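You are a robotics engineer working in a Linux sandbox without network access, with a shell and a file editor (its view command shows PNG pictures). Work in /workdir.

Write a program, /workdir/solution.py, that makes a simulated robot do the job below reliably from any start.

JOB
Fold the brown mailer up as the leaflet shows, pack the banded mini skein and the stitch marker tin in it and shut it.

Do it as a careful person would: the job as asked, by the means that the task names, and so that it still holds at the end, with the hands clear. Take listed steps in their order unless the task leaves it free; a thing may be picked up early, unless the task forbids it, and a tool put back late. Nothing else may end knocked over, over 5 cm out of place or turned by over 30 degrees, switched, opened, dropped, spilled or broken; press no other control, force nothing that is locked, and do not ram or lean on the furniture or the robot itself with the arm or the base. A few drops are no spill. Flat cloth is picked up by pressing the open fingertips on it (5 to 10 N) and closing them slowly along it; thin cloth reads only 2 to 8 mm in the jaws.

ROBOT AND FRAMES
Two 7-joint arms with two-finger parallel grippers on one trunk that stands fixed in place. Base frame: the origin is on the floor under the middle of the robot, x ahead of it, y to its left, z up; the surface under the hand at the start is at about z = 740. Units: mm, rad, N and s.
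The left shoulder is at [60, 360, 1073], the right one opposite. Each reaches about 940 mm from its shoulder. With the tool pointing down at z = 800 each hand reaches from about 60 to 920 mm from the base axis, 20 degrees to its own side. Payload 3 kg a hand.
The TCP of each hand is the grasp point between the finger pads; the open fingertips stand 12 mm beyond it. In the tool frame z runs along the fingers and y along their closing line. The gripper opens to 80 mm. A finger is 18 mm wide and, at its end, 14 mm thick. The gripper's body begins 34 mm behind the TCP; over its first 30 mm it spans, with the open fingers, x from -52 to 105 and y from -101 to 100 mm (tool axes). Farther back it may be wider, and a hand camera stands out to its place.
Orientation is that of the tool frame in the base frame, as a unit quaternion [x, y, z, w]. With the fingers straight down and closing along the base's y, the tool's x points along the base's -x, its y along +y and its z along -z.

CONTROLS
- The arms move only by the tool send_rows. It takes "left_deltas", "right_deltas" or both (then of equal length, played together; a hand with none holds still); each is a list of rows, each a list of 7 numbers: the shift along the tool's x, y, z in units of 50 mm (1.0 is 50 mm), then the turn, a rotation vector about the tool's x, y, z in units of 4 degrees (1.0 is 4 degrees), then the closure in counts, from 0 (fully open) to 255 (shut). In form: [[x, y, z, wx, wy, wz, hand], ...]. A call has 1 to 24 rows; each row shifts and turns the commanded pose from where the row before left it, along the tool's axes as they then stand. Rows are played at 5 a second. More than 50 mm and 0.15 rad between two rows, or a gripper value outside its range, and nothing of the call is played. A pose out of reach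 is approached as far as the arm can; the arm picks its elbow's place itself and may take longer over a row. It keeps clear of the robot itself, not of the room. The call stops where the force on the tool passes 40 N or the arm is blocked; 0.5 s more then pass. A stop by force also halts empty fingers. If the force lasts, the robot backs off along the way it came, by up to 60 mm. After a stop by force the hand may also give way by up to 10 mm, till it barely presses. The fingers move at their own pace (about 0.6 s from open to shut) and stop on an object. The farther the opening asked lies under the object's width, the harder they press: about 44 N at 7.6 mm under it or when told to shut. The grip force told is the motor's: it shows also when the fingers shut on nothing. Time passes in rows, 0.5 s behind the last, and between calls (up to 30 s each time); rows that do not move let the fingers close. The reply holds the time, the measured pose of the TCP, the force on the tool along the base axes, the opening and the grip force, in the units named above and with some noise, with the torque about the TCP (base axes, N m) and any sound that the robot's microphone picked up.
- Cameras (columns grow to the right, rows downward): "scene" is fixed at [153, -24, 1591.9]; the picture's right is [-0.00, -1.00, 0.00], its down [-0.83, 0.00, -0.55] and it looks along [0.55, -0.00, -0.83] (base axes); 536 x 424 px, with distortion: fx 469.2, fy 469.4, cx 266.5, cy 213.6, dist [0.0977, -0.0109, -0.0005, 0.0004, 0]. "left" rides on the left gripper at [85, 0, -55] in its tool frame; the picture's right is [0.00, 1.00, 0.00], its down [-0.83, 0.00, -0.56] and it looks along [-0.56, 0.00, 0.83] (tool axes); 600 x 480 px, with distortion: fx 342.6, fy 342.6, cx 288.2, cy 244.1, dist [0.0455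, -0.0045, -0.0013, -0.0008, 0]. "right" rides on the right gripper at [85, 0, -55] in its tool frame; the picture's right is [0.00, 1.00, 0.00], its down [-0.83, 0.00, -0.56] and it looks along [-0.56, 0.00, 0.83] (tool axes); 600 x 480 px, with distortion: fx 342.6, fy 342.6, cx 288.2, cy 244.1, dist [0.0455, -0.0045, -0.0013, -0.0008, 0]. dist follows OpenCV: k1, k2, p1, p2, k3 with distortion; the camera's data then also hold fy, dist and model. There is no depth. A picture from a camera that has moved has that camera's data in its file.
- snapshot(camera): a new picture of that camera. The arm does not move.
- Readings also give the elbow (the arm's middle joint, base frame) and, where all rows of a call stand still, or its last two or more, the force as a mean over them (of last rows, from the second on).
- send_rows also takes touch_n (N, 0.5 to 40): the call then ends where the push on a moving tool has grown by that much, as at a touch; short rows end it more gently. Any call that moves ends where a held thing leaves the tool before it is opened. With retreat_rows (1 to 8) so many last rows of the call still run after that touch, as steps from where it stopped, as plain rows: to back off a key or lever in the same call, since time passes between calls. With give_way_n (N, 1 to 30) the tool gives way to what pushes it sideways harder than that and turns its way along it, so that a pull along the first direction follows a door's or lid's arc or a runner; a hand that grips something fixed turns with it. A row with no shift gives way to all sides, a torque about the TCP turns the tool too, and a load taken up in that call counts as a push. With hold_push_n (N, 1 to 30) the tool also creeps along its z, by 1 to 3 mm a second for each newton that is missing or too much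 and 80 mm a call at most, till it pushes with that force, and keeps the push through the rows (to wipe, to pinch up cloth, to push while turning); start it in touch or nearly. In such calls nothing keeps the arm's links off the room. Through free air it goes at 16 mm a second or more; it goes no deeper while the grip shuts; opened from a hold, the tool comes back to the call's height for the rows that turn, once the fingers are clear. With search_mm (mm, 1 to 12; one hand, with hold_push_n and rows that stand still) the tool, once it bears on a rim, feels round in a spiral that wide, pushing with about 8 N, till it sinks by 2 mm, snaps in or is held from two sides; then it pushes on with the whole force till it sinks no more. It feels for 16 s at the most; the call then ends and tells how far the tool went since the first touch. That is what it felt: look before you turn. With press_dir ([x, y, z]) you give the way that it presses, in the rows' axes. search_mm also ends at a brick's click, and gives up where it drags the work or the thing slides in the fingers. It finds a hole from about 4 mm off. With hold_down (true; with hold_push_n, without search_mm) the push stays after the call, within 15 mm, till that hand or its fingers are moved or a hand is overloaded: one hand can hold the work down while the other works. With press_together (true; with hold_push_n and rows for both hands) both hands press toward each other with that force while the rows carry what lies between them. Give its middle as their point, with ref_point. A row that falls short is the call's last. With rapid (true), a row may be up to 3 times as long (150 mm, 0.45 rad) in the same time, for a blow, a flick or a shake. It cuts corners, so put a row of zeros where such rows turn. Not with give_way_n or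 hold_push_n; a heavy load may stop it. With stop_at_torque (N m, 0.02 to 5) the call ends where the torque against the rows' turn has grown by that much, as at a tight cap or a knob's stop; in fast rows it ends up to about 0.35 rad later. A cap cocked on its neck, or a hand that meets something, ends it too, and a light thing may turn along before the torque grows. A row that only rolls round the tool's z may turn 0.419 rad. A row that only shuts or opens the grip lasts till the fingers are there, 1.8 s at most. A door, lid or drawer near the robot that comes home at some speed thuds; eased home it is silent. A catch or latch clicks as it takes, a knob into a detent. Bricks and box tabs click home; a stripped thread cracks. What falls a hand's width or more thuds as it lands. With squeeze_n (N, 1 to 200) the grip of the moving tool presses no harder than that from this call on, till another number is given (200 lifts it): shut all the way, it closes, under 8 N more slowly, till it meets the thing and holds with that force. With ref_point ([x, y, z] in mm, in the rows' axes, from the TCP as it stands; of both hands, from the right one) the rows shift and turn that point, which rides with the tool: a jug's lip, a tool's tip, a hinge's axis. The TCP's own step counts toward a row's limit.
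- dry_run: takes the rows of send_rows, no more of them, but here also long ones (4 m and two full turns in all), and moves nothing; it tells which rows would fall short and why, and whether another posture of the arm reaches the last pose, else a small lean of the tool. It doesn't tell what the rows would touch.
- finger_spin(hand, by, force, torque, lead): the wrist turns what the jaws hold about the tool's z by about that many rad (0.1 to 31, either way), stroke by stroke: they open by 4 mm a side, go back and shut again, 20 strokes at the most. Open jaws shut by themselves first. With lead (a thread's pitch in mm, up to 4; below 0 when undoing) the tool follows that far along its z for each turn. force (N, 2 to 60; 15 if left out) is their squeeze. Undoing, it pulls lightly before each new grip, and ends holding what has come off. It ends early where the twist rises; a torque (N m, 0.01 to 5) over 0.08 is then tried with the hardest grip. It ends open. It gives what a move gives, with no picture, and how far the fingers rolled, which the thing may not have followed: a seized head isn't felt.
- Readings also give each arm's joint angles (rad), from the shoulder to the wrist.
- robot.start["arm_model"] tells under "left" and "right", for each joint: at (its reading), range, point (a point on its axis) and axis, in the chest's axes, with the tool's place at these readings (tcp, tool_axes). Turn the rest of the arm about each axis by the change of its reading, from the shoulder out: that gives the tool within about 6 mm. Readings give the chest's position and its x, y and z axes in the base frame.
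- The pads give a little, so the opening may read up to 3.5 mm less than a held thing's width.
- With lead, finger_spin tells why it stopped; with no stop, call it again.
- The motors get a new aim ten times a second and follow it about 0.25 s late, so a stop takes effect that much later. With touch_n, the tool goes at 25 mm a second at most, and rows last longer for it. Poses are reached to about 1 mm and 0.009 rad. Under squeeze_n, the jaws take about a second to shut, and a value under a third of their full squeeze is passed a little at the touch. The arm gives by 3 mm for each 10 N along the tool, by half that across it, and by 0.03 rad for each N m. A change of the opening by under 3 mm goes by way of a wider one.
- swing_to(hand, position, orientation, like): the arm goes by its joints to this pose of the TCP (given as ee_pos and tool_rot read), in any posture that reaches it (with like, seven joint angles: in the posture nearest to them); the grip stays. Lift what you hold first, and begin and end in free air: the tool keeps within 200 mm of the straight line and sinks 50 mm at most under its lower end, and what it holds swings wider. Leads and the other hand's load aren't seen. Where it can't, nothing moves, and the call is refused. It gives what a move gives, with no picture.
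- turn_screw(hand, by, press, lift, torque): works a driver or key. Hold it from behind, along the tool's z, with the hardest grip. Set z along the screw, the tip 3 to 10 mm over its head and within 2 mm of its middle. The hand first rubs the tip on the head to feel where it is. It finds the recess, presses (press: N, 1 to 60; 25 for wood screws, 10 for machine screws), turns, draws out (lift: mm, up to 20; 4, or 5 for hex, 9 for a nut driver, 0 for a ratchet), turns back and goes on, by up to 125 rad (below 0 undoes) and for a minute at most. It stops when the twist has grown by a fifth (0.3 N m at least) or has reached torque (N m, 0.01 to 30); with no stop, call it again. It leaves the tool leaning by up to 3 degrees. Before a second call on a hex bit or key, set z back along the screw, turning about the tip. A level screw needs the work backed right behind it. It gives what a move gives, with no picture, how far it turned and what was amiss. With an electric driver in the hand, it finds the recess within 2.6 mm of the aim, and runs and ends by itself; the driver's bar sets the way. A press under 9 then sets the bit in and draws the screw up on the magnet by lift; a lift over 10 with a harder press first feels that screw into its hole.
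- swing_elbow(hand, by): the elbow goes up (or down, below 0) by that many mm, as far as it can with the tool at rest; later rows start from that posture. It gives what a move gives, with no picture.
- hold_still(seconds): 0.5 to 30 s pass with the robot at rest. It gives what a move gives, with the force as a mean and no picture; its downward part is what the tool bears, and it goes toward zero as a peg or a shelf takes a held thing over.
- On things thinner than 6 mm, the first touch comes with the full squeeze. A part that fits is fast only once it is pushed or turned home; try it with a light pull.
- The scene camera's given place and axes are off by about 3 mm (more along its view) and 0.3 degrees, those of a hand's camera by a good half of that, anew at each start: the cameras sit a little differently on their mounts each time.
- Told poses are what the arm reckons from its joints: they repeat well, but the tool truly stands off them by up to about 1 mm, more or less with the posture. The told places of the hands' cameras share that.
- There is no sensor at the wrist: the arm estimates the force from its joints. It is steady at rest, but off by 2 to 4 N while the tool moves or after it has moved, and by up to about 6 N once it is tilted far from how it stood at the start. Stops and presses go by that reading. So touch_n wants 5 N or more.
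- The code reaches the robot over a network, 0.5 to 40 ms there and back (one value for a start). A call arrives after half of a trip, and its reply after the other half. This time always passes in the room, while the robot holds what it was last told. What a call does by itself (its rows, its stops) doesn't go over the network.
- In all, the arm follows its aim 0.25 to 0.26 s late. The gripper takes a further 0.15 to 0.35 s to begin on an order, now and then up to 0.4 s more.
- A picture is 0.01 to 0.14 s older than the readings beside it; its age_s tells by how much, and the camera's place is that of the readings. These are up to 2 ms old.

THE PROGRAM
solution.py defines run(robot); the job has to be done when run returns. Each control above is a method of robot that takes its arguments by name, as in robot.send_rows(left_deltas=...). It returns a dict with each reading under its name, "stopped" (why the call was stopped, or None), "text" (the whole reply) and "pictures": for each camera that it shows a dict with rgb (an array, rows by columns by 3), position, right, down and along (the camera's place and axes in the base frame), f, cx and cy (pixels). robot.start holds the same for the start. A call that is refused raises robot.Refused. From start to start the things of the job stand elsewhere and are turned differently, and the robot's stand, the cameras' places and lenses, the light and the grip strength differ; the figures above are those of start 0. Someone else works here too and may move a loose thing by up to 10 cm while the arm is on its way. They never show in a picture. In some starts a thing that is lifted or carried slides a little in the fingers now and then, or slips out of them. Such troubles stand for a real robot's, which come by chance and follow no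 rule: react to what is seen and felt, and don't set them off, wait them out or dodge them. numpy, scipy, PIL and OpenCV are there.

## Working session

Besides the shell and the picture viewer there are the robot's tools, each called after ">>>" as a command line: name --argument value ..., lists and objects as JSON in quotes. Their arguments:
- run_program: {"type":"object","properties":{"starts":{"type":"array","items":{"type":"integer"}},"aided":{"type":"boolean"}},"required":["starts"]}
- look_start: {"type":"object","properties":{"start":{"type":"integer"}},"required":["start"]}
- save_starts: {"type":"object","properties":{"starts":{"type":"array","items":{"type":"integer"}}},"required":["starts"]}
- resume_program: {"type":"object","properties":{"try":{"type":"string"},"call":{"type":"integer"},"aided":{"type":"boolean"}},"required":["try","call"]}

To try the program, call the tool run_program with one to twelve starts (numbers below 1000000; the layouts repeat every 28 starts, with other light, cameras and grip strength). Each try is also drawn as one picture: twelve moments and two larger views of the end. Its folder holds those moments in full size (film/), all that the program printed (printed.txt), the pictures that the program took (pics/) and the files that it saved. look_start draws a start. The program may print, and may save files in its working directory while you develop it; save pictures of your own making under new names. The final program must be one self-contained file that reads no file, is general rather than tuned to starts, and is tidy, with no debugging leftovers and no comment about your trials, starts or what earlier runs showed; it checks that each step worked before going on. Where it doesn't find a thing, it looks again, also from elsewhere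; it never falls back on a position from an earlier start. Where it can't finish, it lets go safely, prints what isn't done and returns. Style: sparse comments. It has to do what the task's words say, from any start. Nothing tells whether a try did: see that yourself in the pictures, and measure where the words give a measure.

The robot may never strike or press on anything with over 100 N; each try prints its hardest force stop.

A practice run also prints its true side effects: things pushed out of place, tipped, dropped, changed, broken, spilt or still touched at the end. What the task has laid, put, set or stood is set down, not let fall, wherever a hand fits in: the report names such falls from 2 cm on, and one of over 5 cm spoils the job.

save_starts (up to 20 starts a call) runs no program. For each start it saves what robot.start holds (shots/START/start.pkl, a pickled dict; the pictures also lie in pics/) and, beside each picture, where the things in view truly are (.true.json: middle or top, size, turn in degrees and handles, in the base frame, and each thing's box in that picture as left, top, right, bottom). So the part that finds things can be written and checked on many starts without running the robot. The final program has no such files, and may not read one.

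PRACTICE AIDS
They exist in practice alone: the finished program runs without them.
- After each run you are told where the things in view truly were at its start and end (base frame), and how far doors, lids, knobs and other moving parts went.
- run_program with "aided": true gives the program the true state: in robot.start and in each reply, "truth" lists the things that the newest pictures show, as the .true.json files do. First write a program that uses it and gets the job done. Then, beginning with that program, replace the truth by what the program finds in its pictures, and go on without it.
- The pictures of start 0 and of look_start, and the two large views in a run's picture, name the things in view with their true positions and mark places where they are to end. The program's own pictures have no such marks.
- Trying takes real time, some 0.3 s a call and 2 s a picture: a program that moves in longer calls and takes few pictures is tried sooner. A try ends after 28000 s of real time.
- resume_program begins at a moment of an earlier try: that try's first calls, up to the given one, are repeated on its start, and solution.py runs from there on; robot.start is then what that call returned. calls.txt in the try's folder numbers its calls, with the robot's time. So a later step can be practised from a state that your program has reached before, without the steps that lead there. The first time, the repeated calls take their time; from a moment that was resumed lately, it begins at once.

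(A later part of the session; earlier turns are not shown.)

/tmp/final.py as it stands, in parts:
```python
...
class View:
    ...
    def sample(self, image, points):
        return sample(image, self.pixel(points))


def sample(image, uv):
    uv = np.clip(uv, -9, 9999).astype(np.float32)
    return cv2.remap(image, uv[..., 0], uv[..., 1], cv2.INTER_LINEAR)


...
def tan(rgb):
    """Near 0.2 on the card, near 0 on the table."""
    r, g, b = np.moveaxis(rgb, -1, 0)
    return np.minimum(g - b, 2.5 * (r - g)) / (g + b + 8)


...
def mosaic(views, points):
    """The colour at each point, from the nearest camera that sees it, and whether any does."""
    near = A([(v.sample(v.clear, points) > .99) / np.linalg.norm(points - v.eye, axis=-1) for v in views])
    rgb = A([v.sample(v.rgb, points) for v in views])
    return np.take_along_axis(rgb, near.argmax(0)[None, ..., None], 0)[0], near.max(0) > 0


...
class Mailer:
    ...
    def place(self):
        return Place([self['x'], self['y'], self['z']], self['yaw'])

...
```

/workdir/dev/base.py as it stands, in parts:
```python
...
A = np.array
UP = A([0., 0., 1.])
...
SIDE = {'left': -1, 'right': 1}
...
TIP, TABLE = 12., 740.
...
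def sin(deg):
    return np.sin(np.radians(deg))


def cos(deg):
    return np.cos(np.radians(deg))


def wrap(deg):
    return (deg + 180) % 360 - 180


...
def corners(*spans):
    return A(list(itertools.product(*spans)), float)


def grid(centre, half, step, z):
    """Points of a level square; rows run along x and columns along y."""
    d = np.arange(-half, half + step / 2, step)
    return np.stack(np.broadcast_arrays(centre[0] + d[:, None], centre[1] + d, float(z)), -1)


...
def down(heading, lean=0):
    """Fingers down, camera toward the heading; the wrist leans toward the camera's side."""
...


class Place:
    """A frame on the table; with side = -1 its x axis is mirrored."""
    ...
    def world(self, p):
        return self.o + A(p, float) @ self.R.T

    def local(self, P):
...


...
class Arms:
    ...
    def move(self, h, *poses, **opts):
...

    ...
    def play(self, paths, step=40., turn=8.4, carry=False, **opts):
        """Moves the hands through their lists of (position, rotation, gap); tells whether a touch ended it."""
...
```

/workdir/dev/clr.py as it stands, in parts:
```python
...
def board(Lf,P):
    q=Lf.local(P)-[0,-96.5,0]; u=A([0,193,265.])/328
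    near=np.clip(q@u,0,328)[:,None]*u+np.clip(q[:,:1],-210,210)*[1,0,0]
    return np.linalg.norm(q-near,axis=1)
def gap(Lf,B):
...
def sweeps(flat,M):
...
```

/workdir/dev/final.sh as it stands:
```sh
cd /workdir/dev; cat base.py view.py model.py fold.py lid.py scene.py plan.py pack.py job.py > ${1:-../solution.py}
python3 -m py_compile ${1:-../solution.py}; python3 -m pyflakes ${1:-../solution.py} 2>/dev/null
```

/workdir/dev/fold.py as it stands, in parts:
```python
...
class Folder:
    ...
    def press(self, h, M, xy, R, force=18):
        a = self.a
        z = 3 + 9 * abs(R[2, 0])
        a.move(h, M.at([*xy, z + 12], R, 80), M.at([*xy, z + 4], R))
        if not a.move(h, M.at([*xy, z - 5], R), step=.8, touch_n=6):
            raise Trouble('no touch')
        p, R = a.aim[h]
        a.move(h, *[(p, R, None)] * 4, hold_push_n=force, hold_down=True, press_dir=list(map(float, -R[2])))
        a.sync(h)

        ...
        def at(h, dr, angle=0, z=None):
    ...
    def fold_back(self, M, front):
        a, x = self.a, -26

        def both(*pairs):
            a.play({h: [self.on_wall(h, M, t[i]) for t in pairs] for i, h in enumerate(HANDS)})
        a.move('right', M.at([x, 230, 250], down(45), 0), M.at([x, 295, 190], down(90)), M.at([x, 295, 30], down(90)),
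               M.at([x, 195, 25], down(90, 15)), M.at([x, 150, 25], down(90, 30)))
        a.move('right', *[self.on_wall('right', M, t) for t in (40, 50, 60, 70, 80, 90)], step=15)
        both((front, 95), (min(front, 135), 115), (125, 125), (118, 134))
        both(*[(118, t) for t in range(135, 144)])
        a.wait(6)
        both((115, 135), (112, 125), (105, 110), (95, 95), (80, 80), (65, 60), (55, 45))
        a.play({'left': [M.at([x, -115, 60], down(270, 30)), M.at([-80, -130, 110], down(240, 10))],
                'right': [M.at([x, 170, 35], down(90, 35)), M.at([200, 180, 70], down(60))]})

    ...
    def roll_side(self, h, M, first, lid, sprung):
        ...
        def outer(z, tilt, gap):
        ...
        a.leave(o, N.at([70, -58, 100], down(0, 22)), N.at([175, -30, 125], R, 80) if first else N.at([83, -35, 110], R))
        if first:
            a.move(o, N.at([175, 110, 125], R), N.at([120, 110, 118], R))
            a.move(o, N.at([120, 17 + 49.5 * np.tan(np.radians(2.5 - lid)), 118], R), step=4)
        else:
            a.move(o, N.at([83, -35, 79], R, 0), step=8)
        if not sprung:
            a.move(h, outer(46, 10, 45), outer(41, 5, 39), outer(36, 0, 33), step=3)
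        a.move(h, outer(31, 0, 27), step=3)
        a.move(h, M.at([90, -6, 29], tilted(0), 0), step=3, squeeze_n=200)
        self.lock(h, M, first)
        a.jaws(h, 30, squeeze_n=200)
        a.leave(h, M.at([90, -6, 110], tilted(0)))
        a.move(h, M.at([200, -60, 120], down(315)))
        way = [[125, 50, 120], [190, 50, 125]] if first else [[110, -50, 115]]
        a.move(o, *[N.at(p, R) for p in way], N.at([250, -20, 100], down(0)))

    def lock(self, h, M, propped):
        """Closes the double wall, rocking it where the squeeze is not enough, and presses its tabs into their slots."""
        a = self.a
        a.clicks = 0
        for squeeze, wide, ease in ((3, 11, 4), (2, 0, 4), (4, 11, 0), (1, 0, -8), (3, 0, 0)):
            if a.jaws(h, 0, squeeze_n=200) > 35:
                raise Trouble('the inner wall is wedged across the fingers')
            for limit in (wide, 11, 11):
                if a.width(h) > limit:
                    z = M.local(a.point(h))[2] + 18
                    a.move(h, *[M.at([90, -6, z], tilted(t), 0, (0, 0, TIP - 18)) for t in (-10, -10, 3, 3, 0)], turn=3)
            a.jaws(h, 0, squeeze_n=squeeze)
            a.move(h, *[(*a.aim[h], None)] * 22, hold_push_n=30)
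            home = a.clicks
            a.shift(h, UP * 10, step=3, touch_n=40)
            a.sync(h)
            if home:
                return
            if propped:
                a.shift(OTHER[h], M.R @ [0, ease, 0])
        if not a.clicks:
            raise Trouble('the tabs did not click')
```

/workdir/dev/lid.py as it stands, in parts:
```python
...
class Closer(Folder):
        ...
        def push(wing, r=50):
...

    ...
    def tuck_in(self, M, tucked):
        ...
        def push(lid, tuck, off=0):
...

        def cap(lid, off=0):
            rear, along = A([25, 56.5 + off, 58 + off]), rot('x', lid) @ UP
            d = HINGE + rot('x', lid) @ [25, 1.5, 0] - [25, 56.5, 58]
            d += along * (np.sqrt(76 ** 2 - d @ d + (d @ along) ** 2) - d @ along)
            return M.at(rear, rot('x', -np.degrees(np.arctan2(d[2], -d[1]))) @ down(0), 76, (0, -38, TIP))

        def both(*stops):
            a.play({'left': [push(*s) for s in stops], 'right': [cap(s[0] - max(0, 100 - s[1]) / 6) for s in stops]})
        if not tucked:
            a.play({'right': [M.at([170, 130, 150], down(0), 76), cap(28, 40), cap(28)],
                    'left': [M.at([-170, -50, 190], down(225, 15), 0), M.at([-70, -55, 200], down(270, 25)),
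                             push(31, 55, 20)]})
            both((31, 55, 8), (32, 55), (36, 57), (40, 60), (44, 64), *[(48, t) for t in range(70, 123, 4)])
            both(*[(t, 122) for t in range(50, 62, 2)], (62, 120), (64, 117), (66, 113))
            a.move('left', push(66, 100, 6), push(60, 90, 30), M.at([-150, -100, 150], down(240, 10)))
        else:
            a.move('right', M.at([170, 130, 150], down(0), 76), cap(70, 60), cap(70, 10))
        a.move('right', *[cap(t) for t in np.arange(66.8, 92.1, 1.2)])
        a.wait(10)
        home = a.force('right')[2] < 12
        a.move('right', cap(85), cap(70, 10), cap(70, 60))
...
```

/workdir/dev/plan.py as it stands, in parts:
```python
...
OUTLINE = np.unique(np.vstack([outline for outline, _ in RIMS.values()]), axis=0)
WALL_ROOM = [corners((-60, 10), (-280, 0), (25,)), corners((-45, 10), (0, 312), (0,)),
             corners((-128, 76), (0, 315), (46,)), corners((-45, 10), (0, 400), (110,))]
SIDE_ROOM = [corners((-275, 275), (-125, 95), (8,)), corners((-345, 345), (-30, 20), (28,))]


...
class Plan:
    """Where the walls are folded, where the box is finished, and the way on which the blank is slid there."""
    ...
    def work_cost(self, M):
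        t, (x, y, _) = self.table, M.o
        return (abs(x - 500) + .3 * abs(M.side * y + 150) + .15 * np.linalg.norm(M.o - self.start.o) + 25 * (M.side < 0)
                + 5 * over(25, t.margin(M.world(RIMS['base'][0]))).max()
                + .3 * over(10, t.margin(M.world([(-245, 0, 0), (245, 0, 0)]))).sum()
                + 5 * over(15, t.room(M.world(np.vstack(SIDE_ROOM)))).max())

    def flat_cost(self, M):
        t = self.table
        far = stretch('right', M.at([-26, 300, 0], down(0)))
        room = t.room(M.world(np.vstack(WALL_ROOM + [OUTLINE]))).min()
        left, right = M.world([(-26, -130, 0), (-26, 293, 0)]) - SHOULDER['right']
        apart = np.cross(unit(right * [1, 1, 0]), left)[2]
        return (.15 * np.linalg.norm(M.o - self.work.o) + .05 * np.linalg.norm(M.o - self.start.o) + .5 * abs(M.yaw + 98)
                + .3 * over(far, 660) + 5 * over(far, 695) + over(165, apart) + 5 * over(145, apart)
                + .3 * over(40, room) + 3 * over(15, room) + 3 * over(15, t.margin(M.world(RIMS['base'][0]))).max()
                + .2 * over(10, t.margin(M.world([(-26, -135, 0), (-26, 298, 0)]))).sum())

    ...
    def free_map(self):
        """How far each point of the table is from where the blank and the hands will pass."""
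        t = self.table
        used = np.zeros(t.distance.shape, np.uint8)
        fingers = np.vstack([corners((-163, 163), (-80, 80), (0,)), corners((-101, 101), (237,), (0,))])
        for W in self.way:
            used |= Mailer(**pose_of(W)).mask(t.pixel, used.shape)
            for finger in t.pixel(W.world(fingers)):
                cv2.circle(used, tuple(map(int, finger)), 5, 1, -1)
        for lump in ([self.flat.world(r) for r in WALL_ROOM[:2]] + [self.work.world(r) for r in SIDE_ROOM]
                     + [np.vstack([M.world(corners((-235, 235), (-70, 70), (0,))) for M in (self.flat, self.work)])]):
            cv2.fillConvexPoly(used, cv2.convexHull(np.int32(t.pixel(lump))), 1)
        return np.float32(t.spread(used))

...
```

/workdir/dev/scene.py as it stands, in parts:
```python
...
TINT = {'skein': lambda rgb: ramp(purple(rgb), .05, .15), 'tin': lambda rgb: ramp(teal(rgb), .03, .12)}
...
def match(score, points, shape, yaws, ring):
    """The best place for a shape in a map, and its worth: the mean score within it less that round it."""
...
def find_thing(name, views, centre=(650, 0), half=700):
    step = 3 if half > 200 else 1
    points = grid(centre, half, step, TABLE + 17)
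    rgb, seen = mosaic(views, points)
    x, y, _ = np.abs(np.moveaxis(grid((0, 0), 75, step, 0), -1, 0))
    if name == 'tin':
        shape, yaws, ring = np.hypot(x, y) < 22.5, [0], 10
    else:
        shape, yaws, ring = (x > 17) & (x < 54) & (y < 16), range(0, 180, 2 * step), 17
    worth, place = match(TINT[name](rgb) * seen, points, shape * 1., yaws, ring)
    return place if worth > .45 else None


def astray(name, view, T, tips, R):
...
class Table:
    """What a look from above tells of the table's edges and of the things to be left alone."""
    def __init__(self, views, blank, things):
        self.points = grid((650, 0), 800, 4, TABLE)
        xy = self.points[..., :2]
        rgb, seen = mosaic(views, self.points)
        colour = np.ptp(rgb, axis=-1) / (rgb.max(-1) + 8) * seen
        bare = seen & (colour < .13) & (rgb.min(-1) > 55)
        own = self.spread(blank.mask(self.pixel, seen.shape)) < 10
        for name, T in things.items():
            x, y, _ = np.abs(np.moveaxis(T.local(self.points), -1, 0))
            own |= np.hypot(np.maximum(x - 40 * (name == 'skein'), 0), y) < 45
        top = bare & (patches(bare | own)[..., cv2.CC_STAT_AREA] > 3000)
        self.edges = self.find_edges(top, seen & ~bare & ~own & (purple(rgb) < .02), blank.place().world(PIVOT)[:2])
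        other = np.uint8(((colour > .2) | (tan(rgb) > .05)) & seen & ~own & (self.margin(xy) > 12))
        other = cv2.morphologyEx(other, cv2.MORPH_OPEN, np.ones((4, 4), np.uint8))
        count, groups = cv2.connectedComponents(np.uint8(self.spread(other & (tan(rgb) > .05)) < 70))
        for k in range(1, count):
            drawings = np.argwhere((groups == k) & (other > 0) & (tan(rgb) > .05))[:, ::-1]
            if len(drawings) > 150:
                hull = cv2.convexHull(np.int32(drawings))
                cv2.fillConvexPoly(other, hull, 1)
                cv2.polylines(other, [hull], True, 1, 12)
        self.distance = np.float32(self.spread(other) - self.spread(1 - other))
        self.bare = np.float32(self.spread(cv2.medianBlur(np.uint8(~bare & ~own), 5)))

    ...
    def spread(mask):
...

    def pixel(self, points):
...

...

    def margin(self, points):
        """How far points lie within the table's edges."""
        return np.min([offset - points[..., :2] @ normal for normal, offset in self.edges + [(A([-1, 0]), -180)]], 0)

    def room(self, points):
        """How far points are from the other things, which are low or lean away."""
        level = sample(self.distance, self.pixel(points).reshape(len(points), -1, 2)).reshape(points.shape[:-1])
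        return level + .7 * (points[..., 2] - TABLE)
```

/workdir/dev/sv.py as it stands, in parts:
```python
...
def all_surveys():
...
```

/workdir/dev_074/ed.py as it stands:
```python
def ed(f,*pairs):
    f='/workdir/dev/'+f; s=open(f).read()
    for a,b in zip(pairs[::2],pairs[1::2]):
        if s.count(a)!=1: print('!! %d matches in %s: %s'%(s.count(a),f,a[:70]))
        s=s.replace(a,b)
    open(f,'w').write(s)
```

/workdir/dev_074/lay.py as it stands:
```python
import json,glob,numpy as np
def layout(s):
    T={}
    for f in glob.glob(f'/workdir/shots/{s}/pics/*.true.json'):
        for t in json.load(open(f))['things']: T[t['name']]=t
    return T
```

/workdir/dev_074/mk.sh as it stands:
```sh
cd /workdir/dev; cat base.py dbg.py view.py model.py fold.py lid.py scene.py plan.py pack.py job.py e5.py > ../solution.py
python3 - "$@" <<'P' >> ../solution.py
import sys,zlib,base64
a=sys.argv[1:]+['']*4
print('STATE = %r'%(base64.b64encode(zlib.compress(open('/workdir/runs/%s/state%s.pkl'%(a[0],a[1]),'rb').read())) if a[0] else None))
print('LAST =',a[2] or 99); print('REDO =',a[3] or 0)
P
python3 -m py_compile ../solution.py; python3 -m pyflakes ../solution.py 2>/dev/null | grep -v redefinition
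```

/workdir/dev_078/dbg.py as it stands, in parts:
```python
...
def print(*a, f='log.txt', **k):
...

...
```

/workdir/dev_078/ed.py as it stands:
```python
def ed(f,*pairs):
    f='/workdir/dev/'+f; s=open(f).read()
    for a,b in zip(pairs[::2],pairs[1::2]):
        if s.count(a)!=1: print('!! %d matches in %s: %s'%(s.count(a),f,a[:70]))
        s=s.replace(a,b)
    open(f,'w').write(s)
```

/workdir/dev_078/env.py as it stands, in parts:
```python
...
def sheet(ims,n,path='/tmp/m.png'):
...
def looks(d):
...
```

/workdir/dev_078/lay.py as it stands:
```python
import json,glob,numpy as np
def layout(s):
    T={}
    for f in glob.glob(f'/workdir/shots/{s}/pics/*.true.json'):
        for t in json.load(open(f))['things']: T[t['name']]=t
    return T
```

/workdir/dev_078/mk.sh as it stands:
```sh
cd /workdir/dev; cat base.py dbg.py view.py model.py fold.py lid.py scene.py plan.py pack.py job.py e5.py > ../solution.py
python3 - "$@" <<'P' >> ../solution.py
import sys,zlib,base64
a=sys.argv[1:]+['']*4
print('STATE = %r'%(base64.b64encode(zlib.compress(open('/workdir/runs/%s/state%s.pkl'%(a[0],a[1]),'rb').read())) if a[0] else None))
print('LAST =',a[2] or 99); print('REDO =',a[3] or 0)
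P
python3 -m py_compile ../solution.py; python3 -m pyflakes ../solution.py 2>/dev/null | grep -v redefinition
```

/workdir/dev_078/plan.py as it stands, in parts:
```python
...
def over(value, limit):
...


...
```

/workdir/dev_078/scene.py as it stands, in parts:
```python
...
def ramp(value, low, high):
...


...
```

View /tmp/m.png

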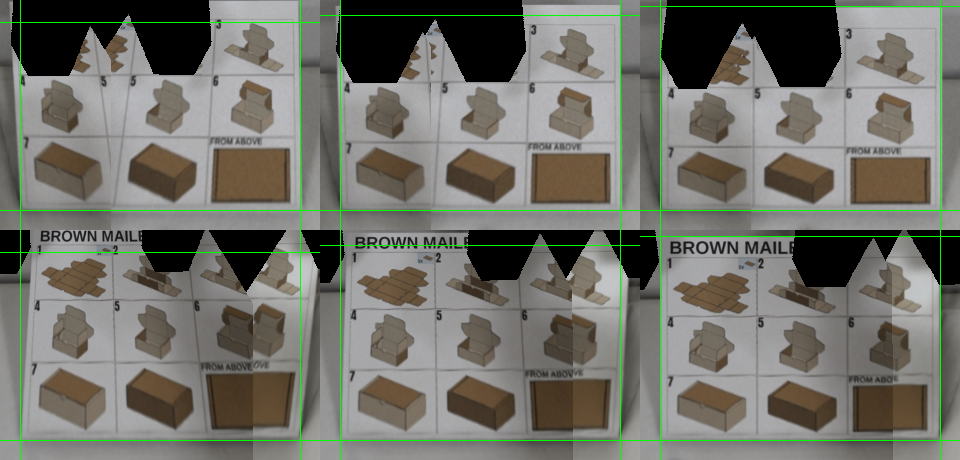

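```bash
cd /workdir/dev; python3 - <<'E'
from ed import ed
ed('scene.py',
'''        count, groups = cv2.connectedComponents(np.uint8(self.spread(other & (tan(rgb) > .05)) < 70))
        for k in range(1, count):
            drawings = np.argwhere((groups == k) & (other > 0) & (tan(rgb) > .05))[:, ::-1]
            if len(drawings) > 150:
                hull = cv2.convexHull(np.int32(drawings))
                cv2.fillConvexPoly(other, hull, 1)
                cv2.polylines(other, [hull], True, 1, 12)
''', '''        self.leaflet = self.find_leaflet(views, ~own & (self.margin(xy) > 0))
''',
'''    def margin(self, points):''', '''    def find_leaflet(self, views, where):
        """The middle of the leaflet's foot, found by its lowest row of drawings; y points behind it."""
        points = self.points + 42 * UP
        rgb, seen = mosaic(views, points)
        x, y, _ = np.abs(np.moveaxis(grid((0, 0), 220, 4, 0), -1, 0))
        drawings = np.hypot(np.minimum(x, np.abs(x - 134)) / 54, y / 36) < 1
        worth, row = match(ramp(tan(rgb), .03, .09) * seen * where, points, drawings * 1., range(-180, 0, 2), 22)
        self.worth = worth
        return Place(row.world([0, -24, -42]), row.yaw) if worth > .3 else None

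    def margin(self, points):''',
'''        """How far points are from the other things, which are low or lean away."""
        level = sample(self.distance, self.pixel(points).reshape(len(points), -1, 2)).reshape(points.shape[:-1])
        return level + .7 * (points[..., 2] - TABLE)
''', '''        """How far points are from the leaflet, which leans back, and from the other things, which are low."""
        level = sample(self.distance, self.pixel(points).reshape(len(points), -1, 2)).reshape(points.shape[:-1])
        room = level + .7 * (points[..., 2] - TABLE)
        if self.leaflet:
            x, y, z = np.moveaxis(self.leaflet.local(points), -1, 0)
            room = np.minimum(room, np.max([np.abs(x) - 210, z * sin(30) - y * cos(30), z - 265, y - 193], 0))
        return room
''')
E
cat > lf3.py <<'E'
from sv import *
S=all_surveys()
for st in sorted(S):
    V,m,th,Lf,k=S[st]; t=time.time(); T=Table(V,m,th); t=time.time()-t
    print(st,'%.2f %.1fs'%(T.worth,t),T.leaflet and ((Lf.local(T.leaflet.o)+[0,96.5,0])[:2],wrap(T.leaflet.yaw-Lf.yaw)))
E
python3 lf3.py
```

```text
0 0.59 1.1s (array([-4. ,  5.3]), -1.0)
1 0.59 1.0s (array([-3.3, 10.3]), -2.0)
2 0.61 1.0s (array([-3.1,  3.2]), -2.0)
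3 0.62 1.0s (array([-5.7,  4.2]), -3.0)
4 0.61 1.2s (array([0. , 0.5]), 0.0)
5 0.66 1.1s (array([-2.5,  2.5]), -1.0)
6 0.61 1.0s (array([-3. , -0.5]), 0.0)
7 0.64 1.0s (array([2.3, 9.6]), -3.0)
8 0.61 1.2s (array([4.1, 5.1]), 2.0)
9 0.56 1.2s (array([ 0.6, -0.7]), -1.0)
10 0.57 1.0s (array([ 0.3, -1.5]), -1.0)
11 0.66 1.0s (array([-6.5,  4.8]), -3.0)
12 0.61 0.9s (array([5. , 1.5]), 0.0)
13 0.60 1.1s (array([-5.9,  6.5]), -1.0)
14 0.60 1.3s (array([ 5. , 10.5]), 0.0)
15 0.64 1.3s (array([-5.9,  6.2]), -3.0)
16 0.62 1.3s (array([-4.8,  7.5]), -2.0)
17 0.67 1.2s (array([-2.5,  6.5]), -2.0)
18 0.61 1.2s (array([-0.3,  6.5]), 0.0)
19 0.59 1.1s (array([-3.2,  6. ]), -3.0)
20 0.62 1.1s (array([-7.1,  2.8]), -2.0)
21 0.63 1.2s (array([4.8, 3.2]), 1.0)
22 0.63 1.2s (array([-4.6,  2.3]), 0.0)
23 0.65 1.2s (array([-3.2,  2.4]), -1.0)
24 0.64 1.1s (array([0.8, 8.8]), -3.0)
25 0.60 1.2s (array([-3.9,  1.9]), -1.0)
26 0.63 1.1s (array([-3.2,  2.4]), -1.0)
27 0.66 1.0s (array([-3.2,  6. ]), -1.0)
```

```bash
cd /workdir/dev; python3 - <<'E'
from ed import ed
ed('scene.py','        self.worth = worth\n','','[0, -24, -42]','[0, -28, -42]')
ed('fold.py','''M.at([x, 295, 190], down(90)), M.at([x, 295, 30], down(90)),
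               M.at([x, 195, 25]''','''M.at([x, 295, 190], down(90)), M.at([x, 292, 80], down(90)),
               M.at([x, 267, 30], down(90)), M.at([x, 195, 25]''')
ed('lid.py','cap(28, 40), cap(28)','cap(28, 15), cap(28)')
ed('clr.py','u=A([0,193,265.])/328','u=A([0,.5,.866])','0,328)','0,306)')
E
cat > env2.py <<'E'
from clr import *
flat,M=Place([440,-130,740],-102),Place([490,-150,740],-98)
for n,B in sweeps(flat,M).items():
    q=(flat if n in('start','pull','back') else M).local(B[:,:3]); e=q[:,1]-.577*q[:,2]+B[:,3]/.866; e[q[:,2]-B[:,3]>265]=-999
    print(n)
    for x in range(-350,351,50):
        k=np.flatnonzero(np.abs(q[:,0]-x)<=25)
        if len(k) and e[k].max()>(250 if n in('start','pull','back') else 100): i=k[e[k].argmax()]; print('   ',q[i].round(),B[i,3],i%32,round(e[i]))
E
python3 env2.py; python3 clr.py x
```

```text
start
    [-108.  302.   62.] 22.0 28 292
    [-26. 338.  70.] 20.0 31 321
    [ 15. 302.  62.] 22.0 22 292
    [ 56. 302.  61.] 22.0 20 292
pull
    [-32. 316. 132.] 22.0 20 265
    [-10. 337.  76.] 22.0 20 318
back
    [-26. 362. 107.] 22.0 30 325
    [ 21. 292.  61.] 22.0 30 282
    [ 68. 289.  79.] 22.0 30 269
    [114. 285.  97.] 22.0 30 255
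crease
    [-286.  206.  128.] 22.0 29 158
    [-247.  205.  117.] 22.0 28 162
    [-221.  204.  118.] 22.0 28 162
tuck
    [ 25. 288. 187.] 48.0 15 235
    [ 79. 214. 150.] 22.0 21 154
    [134. 208. 178.] 22.0 20 130
earsl
    [178. 128.  56.] 22.0 28 121
    [232. 128.  82.] 22.0 29 106
earsr
    [-232.  128.   82.] 22.0 21 106
    [-178.  128.   56.] 22.0 20 121
side
    [-229.  192.  163.] 22.0 28 123
    [-202.  192.  159.] 22.0 28 125
    [-174.  192.  156.] 22.0 28 127
(np.float64(-21.0480035310048), np.int64(15))
(np.float64(-16.484280650439135), np.int64(28))
```

```bash
cd /workdir/dev; grep -l leant ../runs/0[5-7]*/log.txt; python3 - <<'E'
from ed import ed
ed('lid.py','cap(28, 15), cap(28)','cap(38, 20), cap(38)',
'push(31, 55, 20)','push(39, 55, 20)',
'both((31, 55, 8), (32, 55), (36, 57), (40, 60), (44, 64),','both((39, 55, 8), (40, 55), (42, 59), (45, 64),',
'''            a.play({'left': [push(*s) for s in stops], 'right': [cap(s[0] - max(0, 100 - s[1]) / 6) for s in stops]})
''','''            a.play({'left': [push(*s) for s in stops],
                    'right': [cap(max(38, lid - over(100, tuck) / 6)) for lid, tuck, *_ in stops]})
''')
ed('plan.py','''WALL_ROOM = [corners((-60, 10), (-280, 0), (25,)), corners((-45, 10), (0, 312), (0,)),
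             corners((-128, 76), (0, 315), (46,)), corners((-45, 10), (0, 400), (110,))]
SIDE_ROOM = [corners((-275, 275), (-125, 95), (8,)), corners((-345, 345), (-30, 20), (28,))]
''','''WALL_ROOM = [corners((-60, 10), (-280, 0), (25,)), corners((-45, 10), (0, 312), (0,))]
SIDE_ROOM = [corners((-275, 275), (-125, 95), (8,)), corners((-345, 345), (-30, 20), (28,))]
WALL_HEADROOM = [corners(range(-130, 79, 52), (280, 324), (46,)), corners((-45, 12), (358,), (55,)),
                 corners((-45, -5), (382,), (96,))]
LID_HEADROOM = [corners((-310, -250, -190), (228,), (105,)), corners((-25, 25, 75), (310,), (220,))]
''',
'np.vstack(SIDE_ROOM)','np.vstack(SIDE_ROOM + LID_HEADROOM)',
'5 * over(15, t.room(M.world(np.vstack(SIDE','5 * over(25, t.room(M.world(np.vstack(SIDE',
'WALL_ROOM + [OUTLINE]','WALL_ROOM + WALL_HEADROOM + [OUTLINE]',
'WALL_ROOM[:2]','WALL_ROOM')
E
(python3 clr.py $(seq 0 2 27) > /tmp/c0 & python3 clr.py $(seq 1 2 27) > /tmp/c1; wait); sort -n /tmp/c0 /tmp/c1
```

```text
../runs/059_start10/log.txt
../runs/065_start22/log.txt
../runs/073_start7/log.txt
../runs/079_start678058/log.txt
0 flat [450. -90.] -100 work [ 500. -110.] back 42(30) blank 6
1 flat [450. -70.] -100 work [500. -50.]  blank 48
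2 flat [450. -90.] -95 work [ 500. -150.] back 26(30) blank 15
3 flat [ 480. -150.] -100 work [ 500. -150.] start 47(31) back 43(30) blank 28
4 flat [ 390. -110.] -100 work [ 500. -110.] start 30(31) pull 35(20) back 27(30) crease 43(29) blank 17
5 flat [ 470. -150.] -100 work [ 500. -150.] back 32(30) blank 66
6 flat [ 390. -110.] -100 work [ 500. -150.] start 31(31) pull 36(20) back 28(30) crease 44(29) blank 23
7 flat [ 480. -170.] -100 work [ 500. -150.]  blank 15
8 flat [ 400. -210.] -105 work [ 500. -170.] start 30(31) pull 36(20) back 27(30) blank 37
9 flat [410. -30.] -95 work [ 500. -110.] start 32(31) pull 32(20) back 29(30) tuck 49(15) blank 53
10 flat [ 350. -170.] -110 work [ 480. -130.] start 29(28) pull 39(20) back 29(30) crease 39(28) tuck 33(15) blank 23
11 flat [ 470. -130.] -100 work [ 500. -150.] start 49(20) back 30(30) blank 58
12 flat [410. -50.] -100 work [500. -70.] start 26(31) pull 31(20) back 23(30) blank 20
13 flat [450. -90.] -95 work [ 500. -150.] back 9(30) earsl 49(28) blank 34
14 flat [ 530. -170.] -115 work [ 520. -110.]  blank 44
15 flat [ 470. -130.] -100 work [ 500. -150.] back 43(30) blank 43
16 flat [ 470. -130.] -100 work [ 500. -150.] back 44(30) blank 31
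17 flat [ 480. -170.] -100 work [ 500. -150.]  blank 26
18 flat [ 410. -130.] -100 work [ 500. -150.] start 27(31) pull 32(20) back 24(30) crease 49(29) blank 60
19 flat [ 460. -130.] -100 work [ 500. -150.]  blank 31
20 flat [ 460. -130.] -95 work [ 500. -150.] back 36(30) blank 40
21 flat [ 410. -210.] -105 work [ 500. -170.] start 29(31) pull 35(20) back 26(30) blank 43
22 flat [450. -90.] -100 work [ 500. -110.] start 31(31) pull 35(20) back 27(30) blank 40
23 flat [ 460. -110.] -100 work [ 500. -110.] start 28(31) pull 33(20) back 25(30) blank 20
24 flat [ 480. -170.] -100 work [ 500. -150.] back 37(30) blank 52
25 flat [450. -70.] -100 work [500. -50.]  blank 15
26 flat [ 410. -130.] -100 work [ 500. -150.] start 30(31) pull 34(20) back 26(30) blank 37
27 flat [ 470. -130.] -100 work [ 500. -150.] back 38(30) blank 23
```

```bash
cd /workdir/dev; grep -h leant ../runs/0{59,65,73}*/log.txt | cut -c1-200; cat > env3.py <<'E'
from clr import *
S=all_surveys()
for st in (13,0):
    V,m,th,Lf,k=S[st]; p=Plan(Table(V,m,th),m.place(),(1,))
    B=sweeps(p.flat,None)['back']; d,i=gap(Lf,B); print(d,p.flat.local(B[i,:3]),[round(board(Lf,W.world(OUTLINE)).min()) for W in p.way])
E
python3 env3.py; grep -v DRIFT ../runs/079_start678058/log.txt | sed -n '/^1 /,/^CAL/p' | grep -E "cage|LOOK|Hitch|CAL" | cut -c1-120
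```

```text
335 687s tuck_in l(-22 34 87.4)w75.6 r(16 -45 102.7)w0.0 lid=51 tuck=107 |M 499 172 741 y-80 t0|S 511 147 755 y999 t99|T 481 209 752 y-45 t0 the left wrist leant on something, up to 7 N
284 548s take r(176 178 9.1)w61.6 |M 504 -106 741 y-97 t0|S 531 -126 761 y999 t99 the right forearm leant on something, up to 5 N
15 557s set_down l(-267 262 33.3)w14.8 lw=2 |S 800 106 778 y999 t99 the left forearm leant on something, up to 13 N
16 559s set_down l(-275 271 7.4)w14.9 |M 493 -162 741 y-98 t0|S 800 106 754 y999 t99 the left forearm leant on something, up to 9 N
9.337341939454124 [247.5 262.3 147. ] [34, 37, 39, 41, 43, 45, 47, 49, 46, 45, 46, 49, 56, 61, 62, 65, 71, 79, 89, 89, 84, 72, 62, 55, 50, 46, 44, 45, 48, 49, 45, 44, 45, 49, 54, 61, 70, 68, 66, 64, 62, 60, 58]
42.20067451620298 [159.6 279.2 114.1] [6, 15, 25, 34, 44, 54, 55, 58, 58, 54, 54, 55, 58, 62, 68, 66, 64, 62, 60]
39 63s cage l(541 515 8.3)w0.0 r(441 122 7.6)w0.0  
40 64s cage l(541 515 3.8)w0.0 r(441 122 4.0)w0.0  
45 73s cage l(541 515 1.4)w0.0 r(442 122 1.5)w0.0  
46 74s cage l(542 507 1.8)w0.0 r(443 130 1.4)w0.0  
47 79s cage l(494 420 3.1)w0.0 r(396 43 2.0)w0.0  
48 82s cage l(539 377 3.0)F(1 1 6)w0.0 r(334 46 0.8)w0.0  
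49 84s cage l(539 384 58.3)w0.0 r(329 36 59.8)w0.0  
LOOK  x 370 y -228 yaw -114
Hitch: the blank did not follow the hands
72 115s cage l(547 417 7.5)w0.0 r(364 54 7.1)w0.0  
73 116s cage l(547 417 3.7)w0.0 r(365 54 3.2)w0.0  
78 126s cage l(547 417 1.0)w0.0 r(364 54 1.1)w0.0  
79 127s cage l(546 409 1.9)w0.0 r(367 62 1.2)w0.0  
80 130s cage l(552 360 1.6)w0.0 r(320 47 0.6)w0.0  
81 132s cage l(554 367 60.0)w0.0 r(315 39 60.1)w0.0  
LOOK  x 350 y -213 yaw -105
CAL [array([ 1.3, -1. ,  1.7,  3.3,  4.2,  0.4]), array([-1.2, -0.6,  0.3, -3.5, -1.7, -2.4])] {}
```

```bash
cd /workdir/dev; python3 - <<'E'
from ed import ed
ed('plan.py','corners((-45, -5), (382,), (96,))]','corners((-45, -5), (382,), (96,)), (260, 280, 135)]')
ed('fold.py','''        a.move(h, outer(31, 0, 27), step=3)
''','''        a.clicks = 0
        a.move(h, outer(31, 0, 27), step=3)
''','''        a = self.a
        a.clicks = 0
''','''        a = self.a
''')
E
grep -v DRIFT ../runs/079_start786197/log.txt | grep -E "take|set_down|ASTRAY" | tail -16| cut -c1-100; cat > t1.py <<'E'
from env import *
Ls=looks('079_start786197'); ims=[]
for i,L in enumerate(Ls):
    if len(L['views'])==1 and L['kind']=='other' or (L['kind']=='look' and len(L['views'])==3):
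        v=L['views'][0]; print(i,L['kind'],v.eye); ims.append(cv2.resize(v.rgb,None,fx=.5,fy=.5))
sheet(ims[-4:],4)
E
python3 t1.py
```

```text
354 690s take r(618 -446 9.3)w62.5  
355 692s take r(618 -446 9.3)w46.2  
ASTRAY tin 0
357 693s take r(618 -446 23.8)w46.2  
365 714s set_down r(487 -109 42.6)w46.2  
366 716s set_down r(487 -109 17.3)w46.2  
367 718s set_down r(501 -111 17.9)w46.2  
368 719s set_down r(501 -111 17.8)w47.0  
369 721s set_down r(501 -111 18.2)w54.0  
370 721s set_down r(501 -111 42.7)w54.0  
380 743s take_tuck l(575 54 199.7)w44.0  
381 746s take_tuck l(567 -103 202.3)w44.0  
382 747s take_tuck l(567 -103 202.6)w3.0  
405 804s take_tuck r(509 -366 199.8)w44.0  
406 807s take_tuck r(528 -212 191.2)w44.0  
407 809s take_tuck r(528 -213 191.7)w2.6  
1 other [ 385.9 -257.2  866.8]
2 other [ 384.7 -254.5  812.1]
15 other [838.1 238.7 892.4]
16 other [843.4 237.5 836.7]
19 other [ 572.5 -473.6  869.4]
21 other [ 602.8 -473.7  869.9]
25 other [ 666.9 -416.7  865.1]
26 other [ 663.9 -415.   809.5]
27 other [ 543.1 -488.7  869. ]
28 other [ 546.8 -488.2  814. ]
```

View /tmp/m.png

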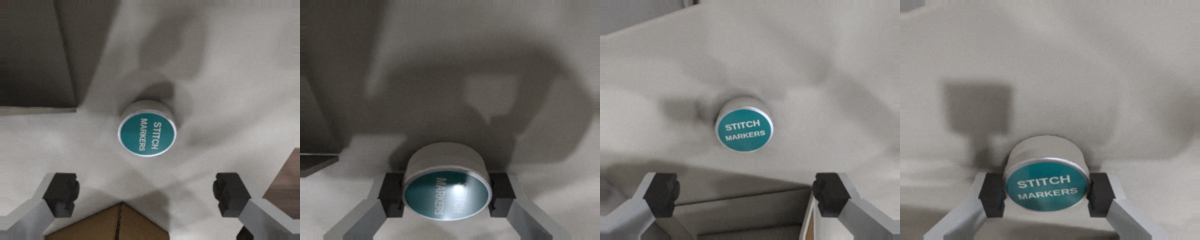

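```bash
cd /workdir/dev; grep -v DRIFT ../runs/079_start786197/log.txt | grep -E "^3[2-4][0-9] .*(take|set_down)" | cut -c1-100; cat > t1.py <<'E'
from env import *
Ls=looks('079_start786197')
sheet([cv2.resize(Ls[i]['views'][0].rgb,None,fx=.6,fy=.6) for i in (19,21)],2)
E
python3 t1.py
```

```text
335 658s take r(607 -357 60.5)w79.9  
337 659s take r(604 -355 34.7)w62.2  
338 662s take r(604 -356 5.0)w62.2  
339 664s take r(604 -356 4.9)w46.6  
341 665s take r(604 -356 20.0)w46.6  
342 670s set_down r(614 -446 77.9)w46.6  
343 671s set_down r(615 -445 29.9)w46.6  
344 674s set_down r(614 -446 5.2)w46.6  
345 675s set_down r(615 -446 4.9)w47.7  
346 676s set_down r(615 -446 4.9)w68.5  
347 677s set_down r(614 -445 29.1)w68.5  
```

View /tmp/m.png

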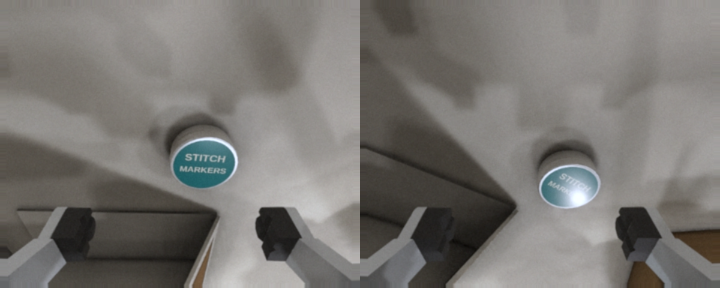

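```bash
cd /workdir/dev; python3 - <<'E'
from ed import ed
ed('scene.py','''    rgb, seen = mosaic(views, points)
    x, y, _ = np.abs(np.moveaxis(grid((0, 0), 75, step, 0), -1, 0))
    if name == 'tin':
        shape, yaws, ring = np.hypot(x, y) < 22.5, [0], 10
    else:
        shape, yaws, ring = (x > 17) & (x < 54) & (y < 16), range(0, 180, 2 * step), 17
    worth, place = match(TINT[name](rgb) * seen, points, shape * 1., yaws, ring)
''','''    x, y, _ = np.abs(np.moveaxis(grid((0, 0), 75, step, 0), -1, 0))
    if name == 'tin':
        # Its lid may glare in any one picture, so each picture counts.
        shape, yaws, ring, groups = np.hypot(x, y) < 22.5, [0], 10, [[v] for v in views]
    else:
        shape, yaws, ring, groups = (x > 17) & (x < 54) & (y < 16), range(0, 180, 2 * step), 17, [views]
    score = np.max([TINT[name](rgb) * seen for rgb, seen in (mosaic(group, points) for group in groups)], 0)
    worth, place = match(score, points, shape * 1., yaws, ring)
''')
E
cat > t1.py <<'E'
from sv import *
S=all_surveys()
print([np.linalg.norm(find_thing('tin',V).o-th['tin'].o).round().item() for V,m,th,*_ in S.values()])
print([np.linalg.norm(find_thing('skein',V).o-th['skein'].o).round().item() for V,m,th,*_ in list(S.values())[:4]])
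import random; random.seed(5)
print({l:[random.randrange(1000,35000)*28+l for _ in range(3)] for l in range(28)})
E
python3 t1.py; sh mk.sh
```

```text
[0.0, 3.0, 0.0, 0.0, 0.0, 0.0, 0.0, 0.0, 0.0, 0.0, 0.0, 0.0, 3.0, 0.0, 0.0, 0.0, 0.0, 0.0, 0.0, 0.0, 0.0, 0.0, 0.0, 3.0, 3.0, 0.0, 0.0, 0.0]
[0.0, 0.0, 0.0, 0.0]
{0: [496720, 685888, 81200], 1: [882421, 484989, 123145], 2: [315814, 235734, 710222], 3: [888723, 480455, 726687], 4: [215100, 485524, 52056], 5: [425689, 776949, 540853], 6: [362102, 742622, 320858], 7: [159999, 282639, 844263], 8: [260492, 270656, 31256], 9: [37753, 412337, 423397], 10: [332342, 333490, 558862], 11: [603551, 392963, 403771], 12: [361352, 389268, 731204], 13: [576281, 67577, 690773], 14: [789362, 332542, 295358], 15: [512107, 147519, 636959], 16: [580988, 34204, 648048], 17: [149145, 596781, 680081], 18: [589642, 910186, 607478], 19: [367071, 911055, 895123], 20: [351196, 132600, 498112], 21: [69965, 684285, 769881], 22: [61174, 796566, 699966], 23: [718643, 44655, 858951], 24: [113760, 359992, 388636], 25: [246425, 479581, 876173], 26: [659958, 968434, 679054], 27: [488403, 877351, 226295]}
```

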